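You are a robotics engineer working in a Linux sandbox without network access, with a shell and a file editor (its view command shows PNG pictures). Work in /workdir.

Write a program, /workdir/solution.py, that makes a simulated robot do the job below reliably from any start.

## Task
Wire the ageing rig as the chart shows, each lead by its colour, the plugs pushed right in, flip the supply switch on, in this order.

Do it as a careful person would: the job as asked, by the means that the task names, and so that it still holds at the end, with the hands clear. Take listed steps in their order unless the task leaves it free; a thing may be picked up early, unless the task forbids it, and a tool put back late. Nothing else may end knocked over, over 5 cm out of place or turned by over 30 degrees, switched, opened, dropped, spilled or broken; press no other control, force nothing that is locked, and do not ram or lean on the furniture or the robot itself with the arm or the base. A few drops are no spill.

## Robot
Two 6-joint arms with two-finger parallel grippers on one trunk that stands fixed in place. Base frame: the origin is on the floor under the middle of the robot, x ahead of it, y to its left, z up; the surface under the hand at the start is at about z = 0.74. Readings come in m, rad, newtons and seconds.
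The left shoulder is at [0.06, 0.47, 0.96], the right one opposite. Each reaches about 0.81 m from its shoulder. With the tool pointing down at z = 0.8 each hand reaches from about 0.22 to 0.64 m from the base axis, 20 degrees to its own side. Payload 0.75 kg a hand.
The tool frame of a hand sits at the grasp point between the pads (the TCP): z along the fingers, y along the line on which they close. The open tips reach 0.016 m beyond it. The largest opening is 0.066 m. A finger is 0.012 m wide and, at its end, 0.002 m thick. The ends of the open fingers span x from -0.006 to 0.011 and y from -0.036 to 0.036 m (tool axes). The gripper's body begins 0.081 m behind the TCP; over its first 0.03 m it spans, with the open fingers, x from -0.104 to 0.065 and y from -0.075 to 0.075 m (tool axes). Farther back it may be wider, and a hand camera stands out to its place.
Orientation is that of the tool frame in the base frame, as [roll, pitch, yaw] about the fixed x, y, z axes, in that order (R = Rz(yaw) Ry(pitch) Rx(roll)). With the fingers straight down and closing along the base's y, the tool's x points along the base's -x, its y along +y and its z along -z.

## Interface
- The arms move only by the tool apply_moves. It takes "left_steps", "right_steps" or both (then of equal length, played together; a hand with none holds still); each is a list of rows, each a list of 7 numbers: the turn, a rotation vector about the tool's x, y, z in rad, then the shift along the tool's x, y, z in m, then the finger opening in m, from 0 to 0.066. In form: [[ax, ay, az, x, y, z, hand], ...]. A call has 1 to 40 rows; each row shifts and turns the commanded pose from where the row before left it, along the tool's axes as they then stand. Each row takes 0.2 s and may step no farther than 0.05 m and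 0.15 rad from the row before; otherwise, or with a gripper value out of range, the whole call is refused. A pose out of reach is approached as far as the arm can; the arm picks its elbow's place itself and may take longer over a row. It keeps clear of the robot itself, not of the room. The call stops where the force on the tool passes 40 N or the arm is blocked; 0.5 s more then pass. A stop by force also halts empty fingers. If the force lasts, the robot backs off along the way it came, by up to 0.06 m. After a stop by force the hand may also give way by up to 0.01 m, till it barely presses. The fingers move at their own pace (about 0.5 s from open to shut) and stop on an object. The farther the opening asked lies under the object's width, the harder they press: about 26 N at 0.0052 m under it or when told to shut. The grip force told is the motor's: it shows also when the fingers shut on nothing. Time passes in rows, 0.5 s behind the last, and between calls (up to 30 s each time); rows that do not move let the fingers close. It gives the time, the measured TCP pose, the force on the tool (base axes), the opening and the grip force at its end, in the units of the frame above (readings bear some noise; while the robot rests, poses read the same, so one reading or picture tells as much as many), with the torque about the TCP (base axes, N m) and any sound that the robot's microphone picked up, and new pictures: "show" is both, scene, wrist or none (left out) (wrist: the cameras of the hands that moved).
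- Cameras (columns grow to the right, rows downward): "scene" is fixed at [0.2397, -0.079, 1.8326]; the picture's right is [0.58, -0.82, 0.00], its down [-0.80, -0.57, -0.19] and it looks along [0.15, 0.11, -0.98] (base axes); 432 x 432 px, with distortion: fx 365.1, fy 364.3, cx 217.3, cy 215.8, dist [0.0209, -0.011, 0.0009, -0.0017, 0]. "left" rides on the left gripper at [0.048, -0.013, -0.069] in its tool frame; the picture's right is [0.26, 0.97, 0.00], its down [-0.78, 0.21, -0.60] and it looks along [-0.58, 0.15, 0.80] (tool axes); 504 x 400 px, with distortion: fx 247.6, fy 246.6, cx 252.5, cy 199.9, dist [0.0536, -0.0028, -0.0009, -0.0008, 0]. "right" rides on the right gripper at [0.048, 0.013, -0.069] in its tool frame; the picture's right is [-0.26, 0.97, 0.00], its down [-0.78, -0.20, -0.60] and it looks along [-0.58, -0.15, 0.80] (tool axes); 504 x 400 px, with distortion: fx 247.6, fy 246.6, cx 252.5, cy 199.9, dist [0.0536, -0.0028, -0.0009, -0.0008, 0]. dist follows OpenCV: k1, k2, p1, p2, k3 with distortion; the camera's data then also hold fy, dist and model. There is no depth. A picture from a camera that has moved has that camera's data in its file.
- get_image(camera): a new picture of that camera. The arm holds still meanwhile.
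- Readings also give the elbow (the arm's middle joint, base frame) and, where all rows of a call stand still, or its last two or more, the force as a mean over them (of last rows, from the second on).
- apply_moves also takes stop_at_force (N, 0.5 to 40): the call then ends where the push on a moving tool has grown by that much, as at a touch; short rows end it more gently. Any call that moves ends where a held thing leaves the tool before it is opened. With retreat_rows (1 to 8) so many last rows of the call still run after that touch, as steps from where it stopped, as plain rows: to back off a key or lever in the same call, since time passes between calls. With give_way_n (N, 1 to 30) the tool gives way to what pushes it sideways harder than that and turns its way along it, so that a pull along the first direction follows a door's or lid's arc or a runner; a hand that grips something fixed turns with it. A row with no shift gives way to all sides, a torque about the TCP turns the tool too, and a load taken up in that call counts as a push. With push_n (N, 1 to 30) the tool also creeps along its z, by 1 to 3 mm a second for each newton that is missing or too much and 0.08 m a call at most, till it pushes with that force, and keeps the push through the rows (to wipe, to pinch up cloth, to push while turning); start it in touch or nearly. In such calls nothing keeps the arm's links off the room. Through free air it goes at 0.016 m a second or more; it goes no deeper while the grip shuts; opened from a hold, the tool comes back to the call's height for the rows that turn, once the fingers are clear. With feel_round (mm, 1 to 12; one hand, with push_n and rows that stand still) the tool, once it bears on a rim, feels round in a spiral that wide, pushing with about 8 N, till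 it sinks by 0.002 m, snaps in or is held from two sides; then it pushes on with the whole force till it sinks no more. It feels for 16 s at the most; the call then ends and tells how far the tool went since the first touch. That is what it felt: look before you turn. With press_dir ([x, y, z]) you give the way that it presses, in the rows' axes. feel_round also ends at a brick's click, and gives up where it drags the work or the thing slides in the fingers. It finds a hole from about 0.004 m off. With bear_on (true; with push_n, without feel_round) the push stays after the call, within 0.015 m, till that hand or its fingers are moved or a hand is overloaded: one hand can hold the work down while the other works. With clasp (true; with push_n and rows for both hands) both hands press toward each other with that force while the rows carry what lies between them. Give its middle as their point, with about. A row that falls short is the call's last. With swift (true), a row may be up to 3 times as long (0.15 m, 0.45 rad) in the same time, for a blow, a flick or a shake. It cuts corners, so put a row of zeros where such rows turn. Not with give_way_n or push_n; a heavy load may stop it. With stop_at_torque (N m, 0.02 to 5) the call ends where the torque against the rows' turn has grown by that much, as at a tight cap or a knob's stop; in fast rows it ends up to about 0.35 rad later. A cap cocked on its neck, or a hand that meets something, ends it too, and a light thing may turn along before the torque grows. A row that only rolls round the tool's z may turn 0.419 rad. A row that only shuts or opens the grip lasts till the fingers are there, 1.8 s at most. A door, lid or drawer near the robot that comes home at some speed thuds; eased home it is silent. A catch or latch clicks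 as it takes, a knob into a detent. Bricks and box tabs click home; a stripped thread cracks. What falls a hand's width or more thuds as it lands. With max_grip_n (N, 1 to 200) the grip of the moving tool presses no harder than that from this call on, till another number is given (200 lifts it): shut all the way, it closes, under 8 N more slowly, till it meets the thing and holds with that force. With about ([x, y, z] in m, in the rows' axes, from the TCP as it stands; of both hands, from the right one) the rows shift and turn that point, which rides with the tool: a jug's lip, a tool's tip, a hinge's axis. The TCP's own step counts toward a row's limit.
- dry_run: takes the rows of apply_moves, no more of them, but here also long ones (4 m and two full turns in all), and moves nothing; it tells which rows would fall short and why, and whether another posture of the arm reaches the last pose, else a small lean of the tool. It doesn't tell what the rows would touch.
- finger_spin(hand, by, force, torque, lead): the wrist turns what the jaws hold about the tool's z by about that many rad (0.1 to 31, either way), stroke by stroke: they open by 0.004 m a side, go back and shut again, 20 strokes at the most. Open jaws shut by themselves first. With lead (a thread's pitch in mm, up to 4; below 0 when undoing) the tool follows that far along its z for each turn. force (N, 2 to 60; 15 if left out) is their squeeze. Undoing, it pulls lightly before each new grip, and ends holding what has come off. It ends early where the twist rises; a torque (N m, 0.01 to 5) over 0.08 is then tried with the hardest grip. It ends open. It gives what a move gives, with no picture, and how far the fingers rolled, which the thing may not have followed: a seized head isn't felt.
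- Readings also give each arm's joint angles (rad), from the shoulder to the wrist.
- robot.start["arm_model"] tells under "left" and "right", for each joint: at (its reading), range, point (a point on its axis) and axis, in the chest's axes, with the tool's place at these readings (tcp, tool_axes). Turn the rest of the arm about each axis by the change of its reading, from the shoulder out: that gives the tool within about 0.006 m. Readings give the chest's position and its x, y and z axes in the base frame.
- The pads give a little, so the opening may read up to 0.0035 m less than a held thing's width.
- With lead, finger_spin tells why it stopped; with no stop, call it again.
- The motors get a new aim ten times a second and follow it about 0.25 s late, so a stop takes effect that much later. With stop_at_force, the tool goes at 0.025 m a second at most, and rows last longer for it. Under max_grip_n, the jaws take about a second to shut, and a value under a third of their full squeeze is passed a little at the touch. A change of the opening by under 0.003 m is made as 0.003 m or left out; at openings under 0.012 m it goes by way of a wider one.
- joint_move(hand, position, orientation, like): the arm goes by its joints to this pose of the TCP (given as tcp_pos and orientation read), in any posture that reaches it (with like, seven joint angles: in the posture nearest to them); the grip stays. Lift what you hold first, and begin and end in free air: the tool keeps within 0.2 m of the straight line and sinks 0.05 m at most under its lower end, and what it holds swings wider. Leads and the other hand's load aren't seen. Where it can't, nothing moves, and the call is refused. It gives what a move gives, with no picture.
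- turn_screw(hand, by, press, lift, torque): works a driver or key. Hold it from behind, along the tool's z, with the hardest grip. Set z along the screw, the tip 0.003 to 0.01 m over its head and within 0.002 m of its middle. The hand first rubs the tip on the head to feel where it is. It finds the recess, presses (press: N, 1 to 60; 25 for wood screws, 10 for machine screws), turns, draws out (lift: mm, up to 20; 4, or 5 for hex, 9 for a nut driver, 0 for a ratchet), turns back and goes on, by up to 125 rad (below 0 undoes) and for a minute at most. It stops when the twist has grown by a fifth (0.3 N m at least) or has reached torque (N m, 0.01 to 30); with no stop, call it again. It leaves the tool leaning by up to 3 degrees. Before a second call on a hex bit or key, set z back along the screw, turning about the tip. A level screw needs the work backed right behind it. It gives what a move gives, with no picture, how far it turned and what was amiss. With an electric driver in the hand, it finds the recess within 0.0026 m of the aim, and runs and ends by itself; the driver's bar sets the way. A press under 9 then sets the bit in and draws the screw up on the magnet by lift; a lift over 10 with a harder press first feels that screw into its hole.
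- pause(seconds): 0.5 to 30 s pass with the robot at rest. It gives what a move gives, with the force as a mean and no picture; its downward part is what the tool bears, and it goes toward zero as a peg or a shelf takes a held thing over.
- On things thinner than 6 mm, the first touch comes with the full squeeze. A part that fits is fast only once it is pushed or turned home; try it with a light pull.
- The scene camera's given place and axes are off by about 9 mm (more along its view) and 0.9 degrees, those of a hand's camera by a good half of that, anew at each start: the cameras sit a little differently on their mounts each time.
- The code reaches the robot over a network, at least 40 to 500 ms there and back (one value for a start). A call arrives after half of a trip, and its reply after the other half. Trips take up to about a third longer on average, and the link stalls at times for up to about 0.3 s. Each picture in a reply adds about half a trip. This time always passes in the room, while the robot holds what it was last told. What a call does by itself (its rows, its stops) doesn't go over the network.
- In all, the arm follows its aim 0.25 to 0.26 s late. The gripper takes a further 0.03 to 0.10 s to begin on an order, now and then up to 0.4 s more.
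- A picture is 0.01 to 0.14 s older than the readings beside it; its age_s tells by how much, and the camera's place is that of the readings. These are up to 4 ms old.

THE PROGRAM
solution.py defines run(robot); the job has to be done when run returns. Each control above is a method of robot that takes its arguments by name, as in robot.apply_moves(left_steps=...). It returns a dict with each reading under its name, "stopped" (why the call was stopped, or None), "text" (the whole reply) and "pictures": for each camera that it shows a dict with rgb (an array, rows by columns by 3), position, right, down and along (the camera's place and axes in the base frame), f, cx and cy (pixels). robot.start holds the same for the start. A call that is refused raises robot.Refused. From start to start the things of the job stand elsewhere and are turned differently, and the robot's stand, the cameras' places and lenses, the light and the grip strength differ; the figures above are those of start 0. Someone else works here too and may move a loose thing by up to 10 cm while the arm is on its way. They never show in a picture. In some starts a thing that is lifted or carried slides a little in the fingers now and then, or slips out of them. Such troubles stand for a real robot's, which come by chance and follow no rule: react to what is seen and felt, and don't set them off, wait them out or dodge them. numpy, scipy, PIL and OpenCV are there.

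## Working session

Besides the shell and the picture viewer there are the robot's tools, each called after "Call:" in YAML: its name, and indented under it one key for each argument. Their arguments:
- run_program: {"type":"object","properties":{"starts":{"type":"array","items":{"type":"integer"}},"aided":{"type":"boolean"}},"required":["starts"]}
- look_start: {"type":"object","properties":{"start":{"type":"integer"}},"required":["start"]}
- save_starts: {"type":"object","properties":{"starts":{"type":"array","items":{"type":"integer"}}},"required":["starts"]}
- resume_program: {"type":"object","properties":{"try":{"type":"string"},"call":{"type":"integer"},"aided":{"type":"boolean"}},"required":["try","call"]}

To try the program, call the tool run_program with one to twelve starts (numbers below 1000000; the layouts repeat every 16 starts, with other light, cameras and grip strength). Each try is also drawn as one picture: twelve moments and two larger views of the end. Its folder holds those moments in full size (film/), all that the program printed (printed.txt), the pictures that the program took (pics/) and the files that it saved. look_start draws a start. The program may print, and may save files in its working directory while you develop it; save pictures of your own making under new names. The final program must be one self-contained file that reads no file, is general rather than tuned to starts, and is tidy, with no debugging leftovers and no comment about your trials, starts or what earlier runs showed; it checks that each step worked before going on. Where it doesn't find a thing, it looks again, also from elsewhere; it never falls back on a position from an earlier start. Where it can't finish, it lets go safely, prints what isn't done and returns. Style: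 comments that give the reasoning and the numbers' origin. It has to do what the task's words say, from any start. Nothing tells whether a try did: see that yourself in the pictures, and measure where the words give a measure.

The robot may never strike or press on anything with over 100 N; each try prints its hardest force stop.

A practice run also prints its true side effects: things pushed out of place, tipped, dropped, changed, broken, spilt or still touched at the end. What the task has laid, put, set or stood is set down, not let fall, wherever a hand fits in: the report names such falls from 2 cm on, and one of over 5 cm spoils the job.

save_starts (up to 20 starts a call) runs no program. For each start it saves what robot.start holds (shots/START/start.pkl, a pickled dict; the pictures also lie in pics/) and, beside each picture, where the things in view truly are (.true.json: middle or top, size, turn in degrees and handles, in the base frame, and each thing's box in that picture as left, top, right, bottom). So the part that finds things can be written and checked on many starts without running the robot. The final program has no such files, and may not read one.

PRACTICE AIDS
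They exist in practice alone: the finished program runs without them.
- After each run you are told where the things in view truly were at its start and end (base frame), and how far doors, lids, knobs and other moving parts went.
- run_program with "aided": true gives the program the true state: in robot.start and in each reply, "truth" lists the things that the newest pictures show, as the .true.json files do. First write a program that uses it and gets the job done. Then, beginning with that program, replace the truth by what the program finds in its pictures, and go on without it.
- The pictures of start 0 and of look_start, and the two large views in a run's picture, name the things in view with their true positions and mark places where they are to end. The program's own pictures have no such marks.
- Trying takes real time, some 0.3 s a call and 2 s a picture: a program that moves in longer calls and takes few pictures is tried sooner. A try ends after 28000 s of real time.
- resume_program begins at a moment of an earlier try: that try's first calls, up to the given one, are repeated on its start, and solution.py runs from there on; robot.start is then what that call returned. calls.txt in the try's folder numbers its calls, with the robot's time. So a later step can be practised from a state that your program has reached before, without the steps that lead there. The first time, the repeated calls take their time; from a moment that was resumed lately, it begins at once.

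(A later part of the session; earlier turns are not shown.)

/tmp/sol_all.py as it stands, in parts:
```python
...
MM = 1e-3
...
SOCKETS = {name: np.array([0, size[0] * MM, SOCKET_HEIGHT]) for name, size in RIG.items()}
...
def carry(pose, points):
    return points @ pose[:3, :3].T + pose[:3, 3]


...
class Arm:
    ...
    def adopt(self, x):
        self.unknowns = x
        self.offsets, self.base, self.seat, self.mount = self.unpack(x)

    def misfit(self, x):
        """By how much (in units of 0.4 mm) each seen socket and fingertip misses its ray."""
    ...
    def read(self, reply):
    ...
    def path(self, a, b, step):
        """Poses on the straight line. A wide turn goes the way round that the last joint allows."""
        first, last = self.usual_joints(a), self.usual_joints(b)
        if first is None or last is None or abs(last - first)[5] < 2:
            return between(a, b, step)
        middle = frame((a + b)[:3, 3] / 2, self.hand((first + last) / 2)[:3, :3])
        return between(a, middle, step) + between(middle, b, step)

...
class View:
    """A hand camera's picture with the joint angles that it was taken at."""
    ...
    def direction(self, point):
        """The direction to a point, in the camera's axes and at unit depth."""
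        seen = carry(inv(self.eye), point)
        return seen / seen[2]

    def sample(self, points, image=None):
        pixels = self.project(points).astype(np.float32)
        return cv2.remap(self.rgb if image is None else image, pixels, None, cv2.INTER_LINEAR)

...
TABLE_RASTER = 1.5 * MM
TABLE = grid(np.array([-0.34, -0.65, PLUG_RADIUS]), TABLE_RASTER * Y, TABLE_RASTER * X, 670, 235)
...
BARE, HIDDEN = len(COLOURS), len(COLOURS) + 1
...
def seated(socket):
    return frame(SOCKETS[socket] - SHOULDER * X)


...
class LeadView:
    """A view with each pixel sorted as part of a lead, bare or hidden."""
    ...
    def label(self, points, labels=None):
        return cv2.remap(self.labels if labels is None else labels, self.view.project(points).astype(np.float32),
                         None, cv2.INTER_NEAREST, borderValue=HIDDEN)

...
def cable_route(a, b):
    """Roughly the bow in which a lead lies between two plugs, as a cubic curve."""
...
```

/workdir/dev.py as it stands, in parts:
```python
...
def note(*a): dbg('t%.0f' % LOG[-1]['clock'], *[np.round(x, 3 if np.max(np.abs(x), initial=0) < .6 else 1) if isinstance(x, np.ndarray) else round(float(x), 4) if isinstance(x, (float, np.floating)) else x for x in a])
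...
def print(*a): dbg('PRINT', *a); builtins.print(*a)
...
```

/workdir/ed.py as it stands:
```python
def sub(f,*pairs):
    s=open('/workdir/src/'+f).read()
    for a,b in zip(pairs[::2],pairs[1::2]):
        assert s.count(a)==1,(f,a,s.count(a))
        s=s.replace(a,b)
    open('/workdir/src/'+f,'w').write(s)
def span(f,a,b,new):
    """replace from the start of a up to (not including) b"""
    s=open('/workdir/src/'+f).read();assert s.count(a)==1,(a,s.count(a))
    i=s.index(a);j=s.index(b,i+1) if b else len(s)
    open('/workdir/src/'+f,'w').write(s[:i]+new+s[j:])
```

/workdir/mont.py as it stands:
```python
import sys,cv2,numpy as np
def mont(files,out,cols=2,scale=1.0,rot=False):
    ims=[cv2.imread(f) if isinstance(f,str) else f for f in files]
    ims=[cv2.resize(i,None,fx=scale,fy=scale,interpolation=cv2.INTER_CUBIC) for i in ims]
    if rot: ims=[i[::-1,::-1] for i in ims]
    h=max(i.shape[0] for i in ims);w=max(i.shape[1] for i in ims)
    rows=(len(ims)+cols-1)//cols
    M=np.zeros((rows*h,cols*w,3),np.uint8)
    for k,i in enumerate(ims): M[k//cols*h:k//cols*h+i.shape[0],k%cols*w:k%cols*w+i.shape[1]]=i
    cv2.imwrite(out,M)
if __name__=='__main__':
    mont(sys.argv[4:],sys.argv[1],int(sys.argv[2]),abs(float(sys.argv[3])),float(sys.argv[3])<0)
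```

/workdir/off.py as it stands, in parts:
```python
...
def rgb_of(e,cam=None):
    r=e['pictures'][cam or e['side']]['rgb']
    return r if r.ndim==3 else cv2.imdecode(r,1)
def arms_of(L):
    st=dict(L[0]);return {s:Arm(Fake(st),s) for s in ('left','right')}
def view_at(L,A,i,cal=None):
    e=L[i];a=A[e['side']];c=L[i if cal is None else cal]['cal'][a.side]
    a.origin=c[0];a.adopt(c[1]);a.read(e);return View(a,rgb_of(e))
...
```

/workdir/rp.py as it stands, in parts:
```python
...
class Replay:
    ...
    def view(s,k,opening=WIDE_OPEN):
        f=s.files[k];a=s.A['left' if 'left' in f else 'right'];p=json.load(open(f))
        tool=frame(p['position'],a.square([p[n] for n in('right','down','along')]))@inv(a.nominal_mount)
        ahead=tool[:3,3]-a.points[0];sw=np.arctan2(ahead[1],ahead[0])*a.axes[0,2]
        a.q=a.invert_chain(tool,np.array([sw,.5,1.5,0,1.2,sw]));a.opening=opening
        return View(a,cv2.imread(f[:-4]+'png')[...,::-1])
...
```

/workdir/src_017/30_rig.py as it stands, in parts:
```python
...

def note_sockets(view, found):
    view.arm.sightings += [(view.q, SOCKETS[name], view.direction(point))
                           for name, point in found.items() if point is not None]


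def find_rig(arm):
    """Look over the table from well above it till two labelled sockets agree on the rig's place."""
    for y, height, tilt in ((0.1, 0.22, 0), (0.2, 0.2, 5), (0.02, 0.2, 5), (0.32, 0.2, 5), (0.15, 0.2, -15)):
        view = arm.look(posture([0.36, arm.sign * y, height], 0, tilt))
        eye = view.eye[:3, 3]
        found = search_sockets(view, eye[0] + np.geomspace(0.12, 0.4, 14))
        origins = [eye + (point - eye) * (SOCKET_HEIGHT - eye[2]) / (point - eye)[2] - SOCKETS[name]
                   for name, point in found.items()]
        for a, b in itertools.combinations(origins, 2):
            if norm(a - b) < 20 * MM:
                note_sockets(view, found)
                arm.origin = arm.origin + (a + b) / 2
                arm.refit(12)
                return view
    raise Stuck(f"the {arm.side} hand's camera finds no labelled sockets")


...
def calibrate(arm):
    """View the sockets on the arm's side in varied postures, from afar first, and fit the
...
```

View /workdir/v/a.png

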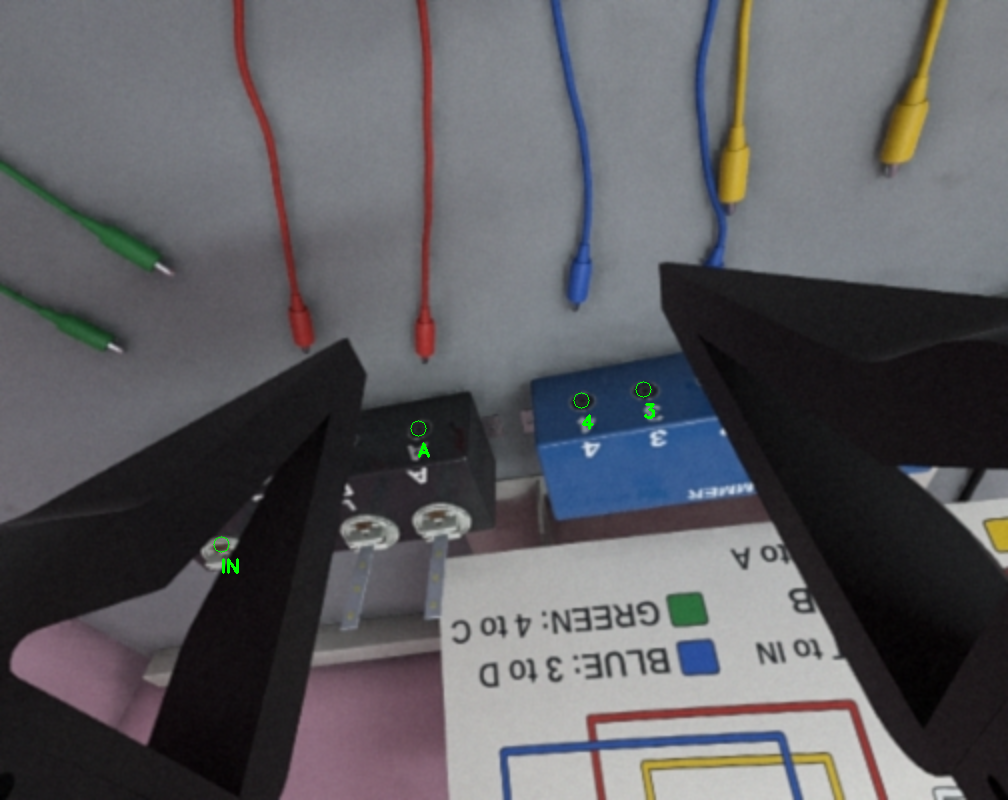

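```bash
cd /workdir && python3 - <<'E'
from ed import *
span('30_rig.py','def note_sockets','def find_rig','''def note_sockets(view, found):
    """Keep the sockets that show within 35 mm of where they are expected. What lies farther
    off has been misread, or is a lamp holder or some other ring."""
    for name, point in found.items():
        expected = carry(inv(view.eye), SOCKETS[name])
        note("miss", name, 0 if point is None else norm(view.direction(point) * expected[2] - expected))
        if point is not None and norm(view.direction(point) * expected[2] - expected) < 35 * MM:
            view.arm.sightings.append((view.q, SOCKETS[name], view.direction(point)))


''')
sub('30_rig.py','''                note_sockets(view, found)
                arm.origin = arm.origin + (a + b) / 2
''','''                arm.origin = arm.origin + (a + b) / 2
                arm.adopt(arm.unknowns)
                note_sockets(view, {name: point - (a + b) / 2 for name, point in found.items()})
''')
E
cat > e15.py <<'E'
from d16 import *
import os,off
runs=[r for r in sorted(os.listdir('runs')) if r[:3] in('010','011','012','017') and os.path.exists(f'runs/{r}/log.pkl')][int(sys.argv[1])::2]
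for run in runs:
    L=log(run);A=arms_of(L);o=[]
    for side,a in A.items():
        I=iter([i for i,e in enumerate(L[:60]) if e['side']==side and e['tag'].startswith(('find_rig','calibrate')) and e['pictures']])
        def look(*g,**k): e=L[next(I)];a.read(e);return View(a,rgb_of(e))
        a.look=look;M=[];off.note=lambda t,n,m:M.append(m);U=[];rf=a.refit
        def refit(r): rf(r);U.append(abs(a.unknowns).max())
        a.refit=refit
        try: calibrate(a)
        except (Stuck,StopIteration) as s: o.append('STUCK')
        o.append(f"{side[0]} miss {(np.sort(M)[-3:]*1e3).round()} umax {max(U):.1f} n {len(a.sightings)} res {np.median(abs(a.misfit(a.unknowns[None]))):.2f}")
    print(run,*o,flush=True)
E
(OMP_NUM_THREADS=1 python3 e15.py 0 > /tmp/a.txt & OMP_NUM_THREADS=1 python3 e15.py 1 > /tmp/b.txt; wait); sort /tmp/a.txt /tmp/b.txt | cut -c10-
```

```text
16 l miss [8. 8. 8.] umax 1.3 n 24 res 0.15 r miss [6. 6. 7.] umax 1.0 n 29 res 0.17
19 l miss [ 7.  7. 17.] umax 1.4 n 25 res 0.23 r miss [4. 4. 4.] umax 0.9 n 28 res 0.18
20 l miss [  8.  11. 372.] umax 1.7 n 27 res 0.14 r miss [7. 7. 7.] umax 1.0 n 29 res 0.14
22 l miss [  8.   9. 225.] umax 1.0 n 26 res 0.18 r miss [6. 7. 7.] umax 1.1 n 28 res 0.29
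23 l miss [6. 7. 7.] umax 1.2 n 23 res 0.19 r miss [  5.   6. 386.] umax 1.0 n 30 res 0.24
24 l miss [10. 11. 11.] umax 1.8 n 24 res 0.15 r miss [ 4.  9. 15.] umax 1.0 n 29 res 0.17
25 l miss [4. 4. 6.] umax 1.1 n 24 res 0.26 r miss [ 7. 13. 18.] umax 1.1 n 29 res 0.21
26 l miss [ 9.  9. 10.] umax 1.7 n 22 res 0.16 r miss [ 3.  4. 85.] umax 1.1 n 28 res 0.12
27 l miss [6. 6. 7.] umax 1.4 n 28 res 0.34 r miss [ 8. 11. 13.] umax 1.4 n 27 res 0.08
29 l miss [13. 13. 13.] umax 1.5 n 25 res 0.21 r miss [8. 8. 9.] umax 1.2 n 28 res 0.12
30 l miss [4. 4. 5.] umax 0.7 n 24 res 0.22 r miss [  2.   3. 386.] umax 1.0 n 30 res 0.15
31 l miss [7. 7. 9.] umax 1.4 n 25 res 0.22 r miss [4. 5. 6.] umax 1.5 n 30 res 0.25
33 l miss [3. 4. 9.] umax 0.8 n 26 res 0.16 r miss [4. 4. 5.] umax 0.7 n 28 res 0.19
34 l miss [ 6.  9. 12.] umax 1.4 n 27 res 0.13 r miss [ 12.  14. 385.] umax 1.1 n 27 res 0.16
35 l miss [ 9. 10. 11.] umax 1.4 n 24 res 0.17 r miss [3. 3. 3.] umax 0.5 n 28 res 0.26
36 l miss [  7.   7. 227.] umax 1.8 n 22 res 0.15 r miss [6. 7. 8.] umax 1.0 n 27 res 0.16
37 l miss [ 3.  4. 44.] umax 0.7 n 24 res 0.23 r miss [3. 4. 4.] umax 1.1 n 29 res 0.29
39 l miss [6. 6. 8.] umax 1.1 n 25 res 0.22 r miss [2. 2. 4.] umax 0.9 n 28 res 0.25
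40 l miss [13. 13. 13.] umax 1.9 n 24 res 0.16 r miss [4. 4. 9.] umax 0.8 n 29 res 0.16
41 l miss [  8.   8. 225.] umax 1.1 n 24 res 0.22 r miss [10. 19. 25.] umax 1.4 n 29 res 0.15
42 l miss [3. 5. 6.] umax 1.0 n 23 res 0.17 r miss [2. 4. 5.] umax 1.0 n 31 res 0.20
44 l miss [7. 7. 7.] umax 1.0 n 22 res 0.23 r miss [ 7.  9. 10.] umax 1.4 n 28 res 0.16
45 l miss [7. 7. 8.] umax 1.4 n 22 res 0.16 r miss [7. 7. 8.] umax 1.2 n 27 res 0.15
47 l miss [6. 6. 7.] umax 1.4 n 25 res 0.13 r miss [3. 6. 8.] umax 1.2 n 30 res 0.17
39 l miss [6. 6. 8.] umax 1.1 n 25 res 0.32 r miss [2. 4. 6.] umax 0.7 n 28 res 0.17
41 l miss [6. 7. 7.] umax 1.2 n 25 res 0.23 r miss [10. 18. 25.] umax 1.4 n 29 res 0.11
48 l miss [7. 8. 8.] umax 1.1 n 22 res 0.21 r miss [5. 6. 6.] umax 1.0 n 29 res 0.15
50 l miss [4. 5. 7.] umax 1.1 n 26 res 0.19 r miss [  6.  11. 384.] umax 1.3 n 28 res 0.16
54 l miss [5. 5. 7.] umax 1.0 n 25 res 0.12 r miss [ 8.  9. 12.] umax 1.4 n 27 res 0.18
55 l miss [5. 6. 9.] umax 1.1 n 23 res 0.28 r miss [  3.   4. 385.] umax 1.0 n 31 res 0.24
56 l miss [15. 16. 16.] umax 2.0 n 22 res 0.14 r miss [  7.   8. 347.] umax 1.3 n 31 res 0.19
57 l miss [ 9.  9. 10.] umax 1.4 n 24 res 0.17 r miss [ 5.  6. 14.] umax 1.3 n 28 res 0.16
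58 l miss [4. 4. 6.] umax 1.4 n 26 res 0.17 r miss [3. 3. 5.] umax 1.2 n 28 res 0.21
59 l miss [ 5.  5. 10.] umax 1.4 n 26 res 0.16 r miss [11. 13. 13.] umax 1.5 n 28 res 0.19
61 l miss [14. 15. 15.] umax 1.5 n 26 res 0.17 r miss [ 9.  9. 10.] umax 1.2 n 27 res 0.16
62 l miss [6. 7. 7.] umax 0.8 n 28 res 0.17 r miss [4. 7. 9.] umax 1.2 n 30 res 0.13
102 l miss [8. 8. 9.] umax 0.9 n 24 res 0.20 r miss [6. 6. 6.] umax 1.0 n 29 res 0.20
105 l miss [12. 13. 13.] umax 2.2 n 24 res 0.16 r miss [  7.  17. 385.] umax 1.7 n 30 res 0.15
106 l miss [ 6.  8. 10.] umax 1.7 n 24 res 0.17 r miss [  3.   4. 251.] umax 1.5 n 26 res 0.19
76 l miss [2. 3. 4.] umax 0.8 n 25 res 0.22 STUCK r miss [  2.  11. 393.] umax 0.9 n 2 res 0.17
77 l miss [11. 11. 44.] umax 1.5 n 25 res 0.15 r miss [ 10.  10. 386.] umax 1.3 n 29 res 0.15
78 l miss [5. 5. 6.] umax 1.3 n 25 res 0.13 r miss [2. 4. 6.] umax 0.9 n 28 res 0.18
79 l miss [6. 6. 7.] umax 2.3 n 28 res 0.22 r miss [7. 7. 7.] umax 1.2 n 31 res 0.23
80 l miss [5. 6. 6.] umax 0.8 n 26 res 0.17 r miss [6. 7. 8.] umax 1.4 n 30 res 0.26
86 l miss [8. 8. 9.] umax 1.5 n 26 res 0.24 r miss [7. 8. 9.] umax 1.1 n 30 res 0.15
88 l miss [  8.   9. 123.] umax 1.8 n 30 res 0.16 r miss [ 6.  7. 10.] umax 1.1 n 30 res 0.17
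89 l miss [7. 8. 8.] umax 1.1 n 24 res 0.14 r miss [ 8. 13. 17.] umax 1.2 n 30 res 0.21
90 l miss [7. 7. 7.] umax 1.1 n 25 res 0.16 r miss [  3.   3. 349.] umax 1.2 n 34 res 0.25
```

```bash
cd /workdir && cat seq.py | head -30; cat fn.sh; cat tl.py tl2.py ps.py | head -70
```

```text
import sys
for run in sys.argv[1:]:
    lines=[l.split() for l in open(f'runs/{run}/out.txt')]
    asides={int(w[0]):w for w in lines if len(w)>2 and w[2]=='aside'}
    o=[(w[3]+w[4][0]+('*' if int(w[0]) in asides else '') if w[2]=='connect' else '!'+w[0]) for w in lines if len(w)>2 and (w[2]=='connect' or w[1]=='PRINT')]
    print(run[9:],*o[:44])
sel(){ awk -v a=$2 -v b=$3 '$1>=a && $1<=b' runs/$1/out.txt | cut -c1-${4:-130}; echo; }
from off import *
for run in sys.argv[1:]:
    L=log(run);st={};out=[]
    for i,e in enumerate(L):
        for t in e.get('truth',[]) if e['pictures'] else []:
            if t['name'].endswith('plug'):
                c=t['centre']-ORG
                for k,S in SOCKETS.items():
                    if abs(c[1]-S[1])<.006 and abs(c[2]-S[2])<.005 and c[0]>-.024:
                        o=round(-c[0]*1e3-15)
                        if k in st and abs(o-st[k][0])>=2 or k not in st and o>1: out.append(f"{k}:{st.get(k)}->{o}@{i}({e['tag'].split('<')[0]})")
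                        st[k]=(o,i)
        if 'heard: pop' in e['text']: out.append(f"POP@{i}({e['tag']})")
        if e.get('stopped'): out.append(f"STOP@{i}({e['tag']}:{e['stopped'].split(':')[1][:25]})")
    print(run,*out)
from off import *
for run in sys.argv[1:]:
    L=log(run);st={}
    for i,e in enumerate(L):
        for t in e.get('truth',[]) if e['pictures'] else []:
            if t['name'].endswith('plug'):
                c=t['centre']-ORG
                for k,S in SOCKETS.items():
                    if abs(c[1]-S[1])<.006 and abs(c[2]-S[2])<.005 and c[0]>-.024:
                        o=round(-c[0]*1e3-15,1);h=st.setdefault(k,[])
                        if not h or abs(h[-1][0]-o)>.3: h.append((o,i))
    print(run[9:],*[f"{k}:"+'>'.join(f"{o:g}"+(f"@{i}" if len(h)>1 or o>1 else '') for o,i in h[:7]) for k,h in st.items()])
"""ps.py RUN lo hi [cols scale]: sheet of the program's own pictures"""
import sys,glob,cv2,numpy as np
from mont import mont
run,lo,hi=sys.argv[1],int(sys.argv[2]),int(sys.argv[3]);ims=[]
for f in sorted(glob.glob(f'runs/{run}/pics/*.png')):
    n=f.split('/')[-1]
    if lo<=int(n[:3])<=hi and 'scene' not in n:
        im=np.ascontiguousarray(cv2.imread(f)[::-1,::-1]);cv2.putText(im,n[:5],(5,30),0,1,(0,255,255),2);ims.append(im)
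mont(ims,'v/a.png',int(sys.argv[4]) if len(sys.argv)>4 else 6,float(sys.argv[5]) if len(sys.argv)>5 else .6);print(len(ims))
```

```bash
cd /workdir && sed -i '/note("miss"/d' src/30_rig.py && python3 seq.py 017_start{77,78,79,80,86,88,89,90,102,105,106}; grep -h '!!' runs/017_start{77,78,79,80,88,89,102,105,106}/out.txt | grep -v -E "snap|click" | cut -c1-120 | head -30; grep -c . runs/017_start102/out.txt; cat t1.py | head -60
```

```text
77 OUTl INl Br 3r 4r Cr Ar 2l 1r !244 1r* 1r* 1r Dr !349
78 OUTl INl Br 4r Cr Al* Ar Dr !218 3r 2r 1r !282 !286 !337 1r* !356 !360 1r* 1r* 1l* !431 !439 !449 2l Dr 1r* 1l !618
79 INl OUTl Cr 3r Dr 4r Br Ar 2l 1r !321
80 INl OUTl !86 Br 4r Cr Dr 1r !212 3r* 3r Al* Ar !270 OUTl Al* Ar !314 Al* !348 Al* !362 Al* Ar* Ar !454 !458 2l INl* INl !558
86 INl OUTl 3r 4r Br !156 Cr* Cr Ar !221 1r* 1r* 1r* 2l Dr !318 1r* 1r !384
88 INl OUTl 3r Br Al* Ar 2l !184 2l* !205 2l Dr 1r* 1r 4r !340 Cr !392
89 INl OUTl Br 3r 4r Cr Dr* Dr* Dr* Dr !248 Ar !276 2l 1r !312 !349 1r* 1l* 1l* 1l !470
90 INl OUTl Br 3r Ar 2l* 2l 4r !219 Cr !245 1r* 1r Dr !333
102 INl OUTl 3r 4r Br* Br Cr Ar 2l !244 Dr !270 1r !288 !291 1r* !309 !313 !329 1r* !347 !351 !355 !371 !374 !386 !398 !410 !426 !429 !441 !453 !464 !480 !484 !496 !508 !520 !536 !539 !551 !563 !575 !591
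105 INl OUTl Br 3r 4r Cr Dr !205 Ar 2l 1r* 1r !370
106 INl OUTl Br 3r Al* Ar 2l 4r !235 Cr !262 Dr* Dr 1r !313 !318 !330 !342 !354 1l* !395 !450 1l* 1l 4r* !526 !565 !584 4r !677
125   !! 205.8 stopped in row 3 (right hand): the force on the tool passed its limit at 40 N (the readings are from afte
276   !! 472.8 None ['heard: pop']
319   !! 539.2 stopped in row 3 (left hand): the force on the tool passed its limit at 40 N (the readings are from after
384   !! 675.3 None ['heard: pop', 'stops so far: 1, the hardest at 40 N']
365   !! 675.2 None ['heard: pop, thud']
203   !! 363.0 None ['heard: thud']
320   !! 563.3 stopped in row 2 (right hand): the force on the tool passed its limit at 40 N (the readings are from afte
311   !! 522.3 None ['heard: pop']
253   !! 471.1 stopped in row 10 (left hand): the force on the tool passed its limit at 40 N (the readings are from afte
378   !! 718.1 None ['heard: pop']
426   !! 801.8 stopped in row 3 (left hand): the force on the tool passed its limit at 40 N (the readings are from after
442   !! 828.1 stopped in row 3 (right hand): the force on the tool passed its limit at 40 N (the readings are from afte
615   !! 1170.1 stopped in row 2 (right hand): the force on the tool passed its limit at 40 N (the readings are from aft
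342
from d16 import *
import re
LEADS=[('1','B'),('2','A'),('3','D'),('4','C')]
def crossings(p,q):
    p,q=abs(p),abs(q);n=0
    while p and q:
        if p>=q:p-=q
        else:q-=p
        n+=1
    return n
class Braid:
    def __init__(s,y):
        s.y=dict(y);s.t={}
        for a,b in itertools.combinations(LEADS,2):
            o=[e in a for e in sorted(a+b,key=s.y.get)]
            s.t[a+b]=[(1,0)] if o[0]==o[1] else [(0,1)] if o[0]==o[3] else [(1,1),(1,-1)]
    def move(s,k,to):
        d=1 if to>s.y[k] else -1
        for ends,ts in s.t.items():
            if k in ends:
                i=sorted(ends,key=s.y.get).index(k);j=sorted(ends,key=lambda e:to if e==k else s.y[e]).index(k)
                for g in range(i,j,d):
                    mid=min(g,g+d)==1
                    ts[:]=[(p,q-d*p) if mid else (p+d*q,q) for p,q in ts]
        s.y[k]=to
    def excess(s): return {CH[e[0]][0]+CH[e[2]][0]:[crossings(*t)//2 for t in ts] for e,ts in s.t.items() if any(crossings(*t)>1 for t in ts)}
NOM=dict(red=.421,yellow=.404,blue=.43,green=.407)
def initial(L):
    y={}
    for a,b in LEADS:
        best=[]
        for e in L[:32]:
            ps=[t for t in e.get('truth',[]) if t['name']==CH[a]+' plug']
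            if len(ps)==2: best=ps
        ys=sorted(t['centre'][1]-.105 for t in best);y[b],y[a]=ys
    return y
if __name__=='__main__':
  for run in sys.argv[1:]:
    L=log(run);B=Braid(initial(L));txt=open(f'runs/{run}/out.txt').read().replace('[',' ').replace(']',' ')
    lines=[l.split() for l in txt.splitlines()];asides={w[0]:w for w in lines if len(w)>2 and w[2]=='aside'};nog={w[0] for w in lines if 'free' in w}
    tight=0;seq=[]
    for w in lines:
        if len(w)>2 and w[2]=='connect' and w[3] not in('IN','OUT'):
            k=w[3];t=float(w[-2])<=.017;tight+=t
            if w[0] in nog: continue
            B.move(k,float(w[6]))
            if w[0] not in asides: B.move(k,SOCKETS[k][1])
            seq.append(k+('t' if t else '*' if w[0] in asides else ''))
    fin={}
    for e in L:
        for t in e.get('truth',[]):
            if t['name'].endswith('lead') and t['name'][:-5] in NOM: fin[t['name'][0]]=round((t['centre'][0]-NOM[t['name'][:-5]])*1e3)
    print(run[9:],' '.join(seq),'| tight',tight,'pop',sum('heard: pop' in e['text'] for e in L),'short',txt.count('fell short'),'sit',txt.count("sit right"),'|',*[f"{k}{v}" for k,v in fin.items() if v>4],'|',B.excess())
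```

```bash
cd /workdir && cat > e16.py <<'E'
"""e16.py RUN lo hi: wide top view at each connect"""
from rp import *
run=sys.argv[1];lo,hi=int(sys.argv[2]),int(sys.argv[3]);L=log(run);A=arms_of(L);ims=[]
S=[i for i in range(lo,min(hi,len(L))) if L[i]['tag'].startswith('survey') and L[i]['pictures']]
lines=[l.split() for l in open(f'runs/{run}/out.txt')]
k=0
while k<len(S)-2:
    i=S[k+1];im=np.ascontiguousarray(bgr(rgb_of(L[i]))[::-1,::-1][90:]);txt=' '.join(w[3] +w[4][0] if w[2]=='connect' else '*' if w[2]=='aside' else '!'+w[5] for w in lines if int(w[0])==S[k+2] and len(w)>5 and (w[2] in('connect','aside') or w[1]=='PRINT'))
    cv2.putText(im,f"{S[k+2]} {txt}",(5,25),0,.9,(255,0,255),2);ims.append(im);k+=3
mont(ims,'v/a.png',5,.76)
E
python3 e16.py 017_start102 60 400
```

```text
(no output)
```

View /workdir/v/a.png

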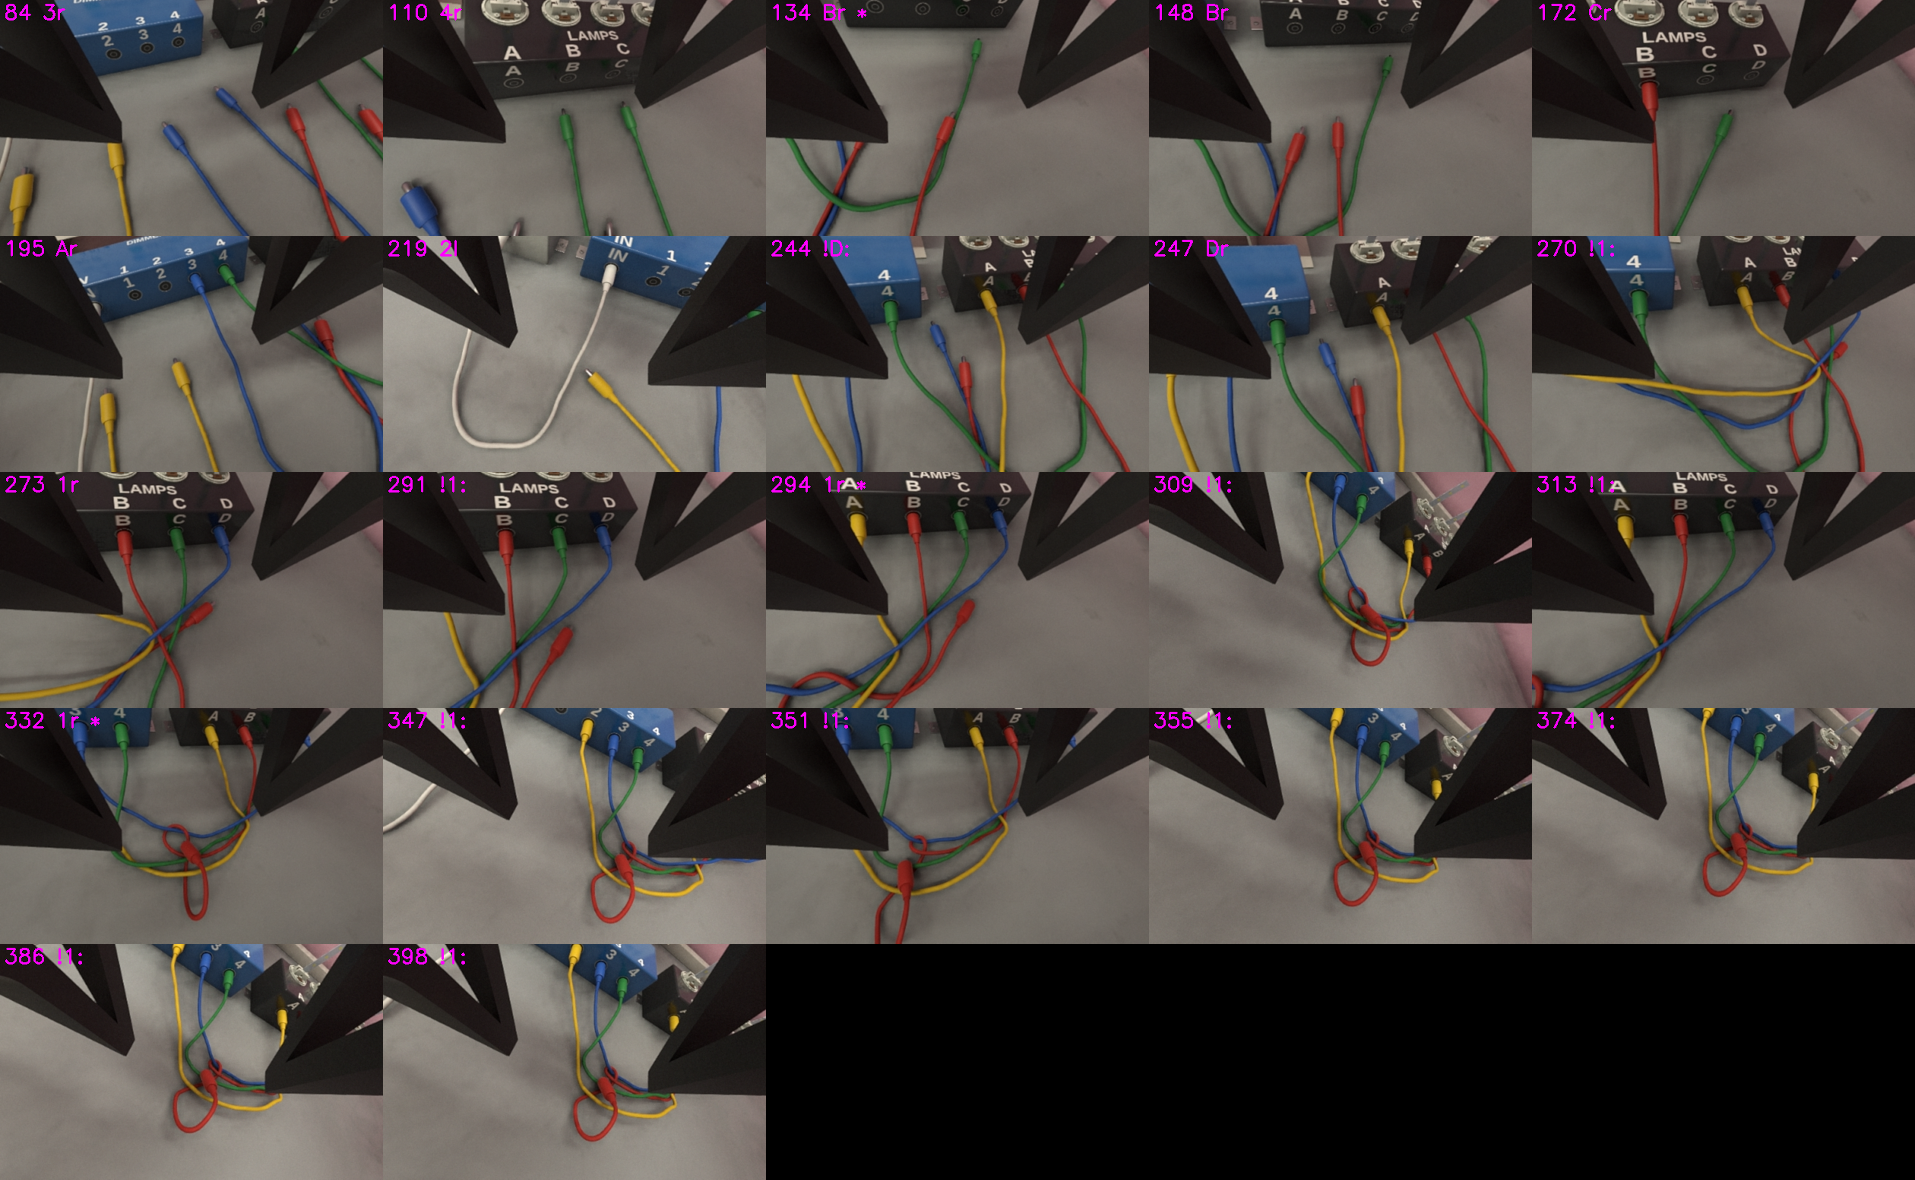

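```bash
cd /workdir
cp -r src src_017b && cat > e17.py <<'E'
from rp import *
ims=[]
LE=[('OUT','IN'),('1','B'),('2','A'),('3','D'),('4','C')]
for a,b in LE:
    r=cable_route(seated(a),seated(b));d=norm(np.diff(r,axis=0),axis=1);print(a,b,'len',d.sum().round(3),'apex',r[:,0].min().round(3),'centroid',np.average((r[1:,0]+r[:-1,0])/2,weights=d).round(3))
for run,near in(('017_start78',500),('017_start80',330),('017_start88',340),('017_start80',212)):
    L=log(run);A=arms_of(L);I=[i for i,e in enumerate(L) if e['tag'].startswith('overlook') and e['pictures']];I=sorted(I,key=lambda i:abs(i-near))[:7];I=[i for i in I if abs(i-I[0])<12];print(run,I)
    st=[]
    for i in I:
        v=view_at(L,A,i);T=TABLE+.008*Z;im=v.sample(T);im[LeadView(v).label(T)==HIDDEN]=np.nan;st.append(im)
    im=bgr(np.nan_to_num(np.nanmedian(st,axis=0)))
    for a,b in LE:
        for p in cable_route(seated(a),seated(b)): cv2.circle(im,(int((p[1]+.65)/TABLE_RASTER),int((p[0]+.34)/TABLE_RASTER)),1,(255,0,255))
    ims.append(im[::-1,::-1])
mont(ims,'v/a.png',2,1.2)
E
python3 e17.py 2>&1 | grep -v -i warn
```

```text
  im=bgr(np.nan_to_num(np.nanmedian(st,axis=0)))
OUT IN len 0.401 apex -0.21 centroid -0.133
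1 B len 0.438 apex -0.163 centroid -0.12
2 A len 0.419 apex -0.197 centroid -0.132
3 D len 0.44 apex -0.148 centroid -0.112
4 C len 0.426 apex -0.189 centroid -0.13
017_start78 [457, 456, 455, 454, 452, 451, 450]
017_start80 [335, 336, 337]
017_start88 [31, 30, 29, 28]
017_start80 [315, 316, 317, 318, 320, 321, 322]
```

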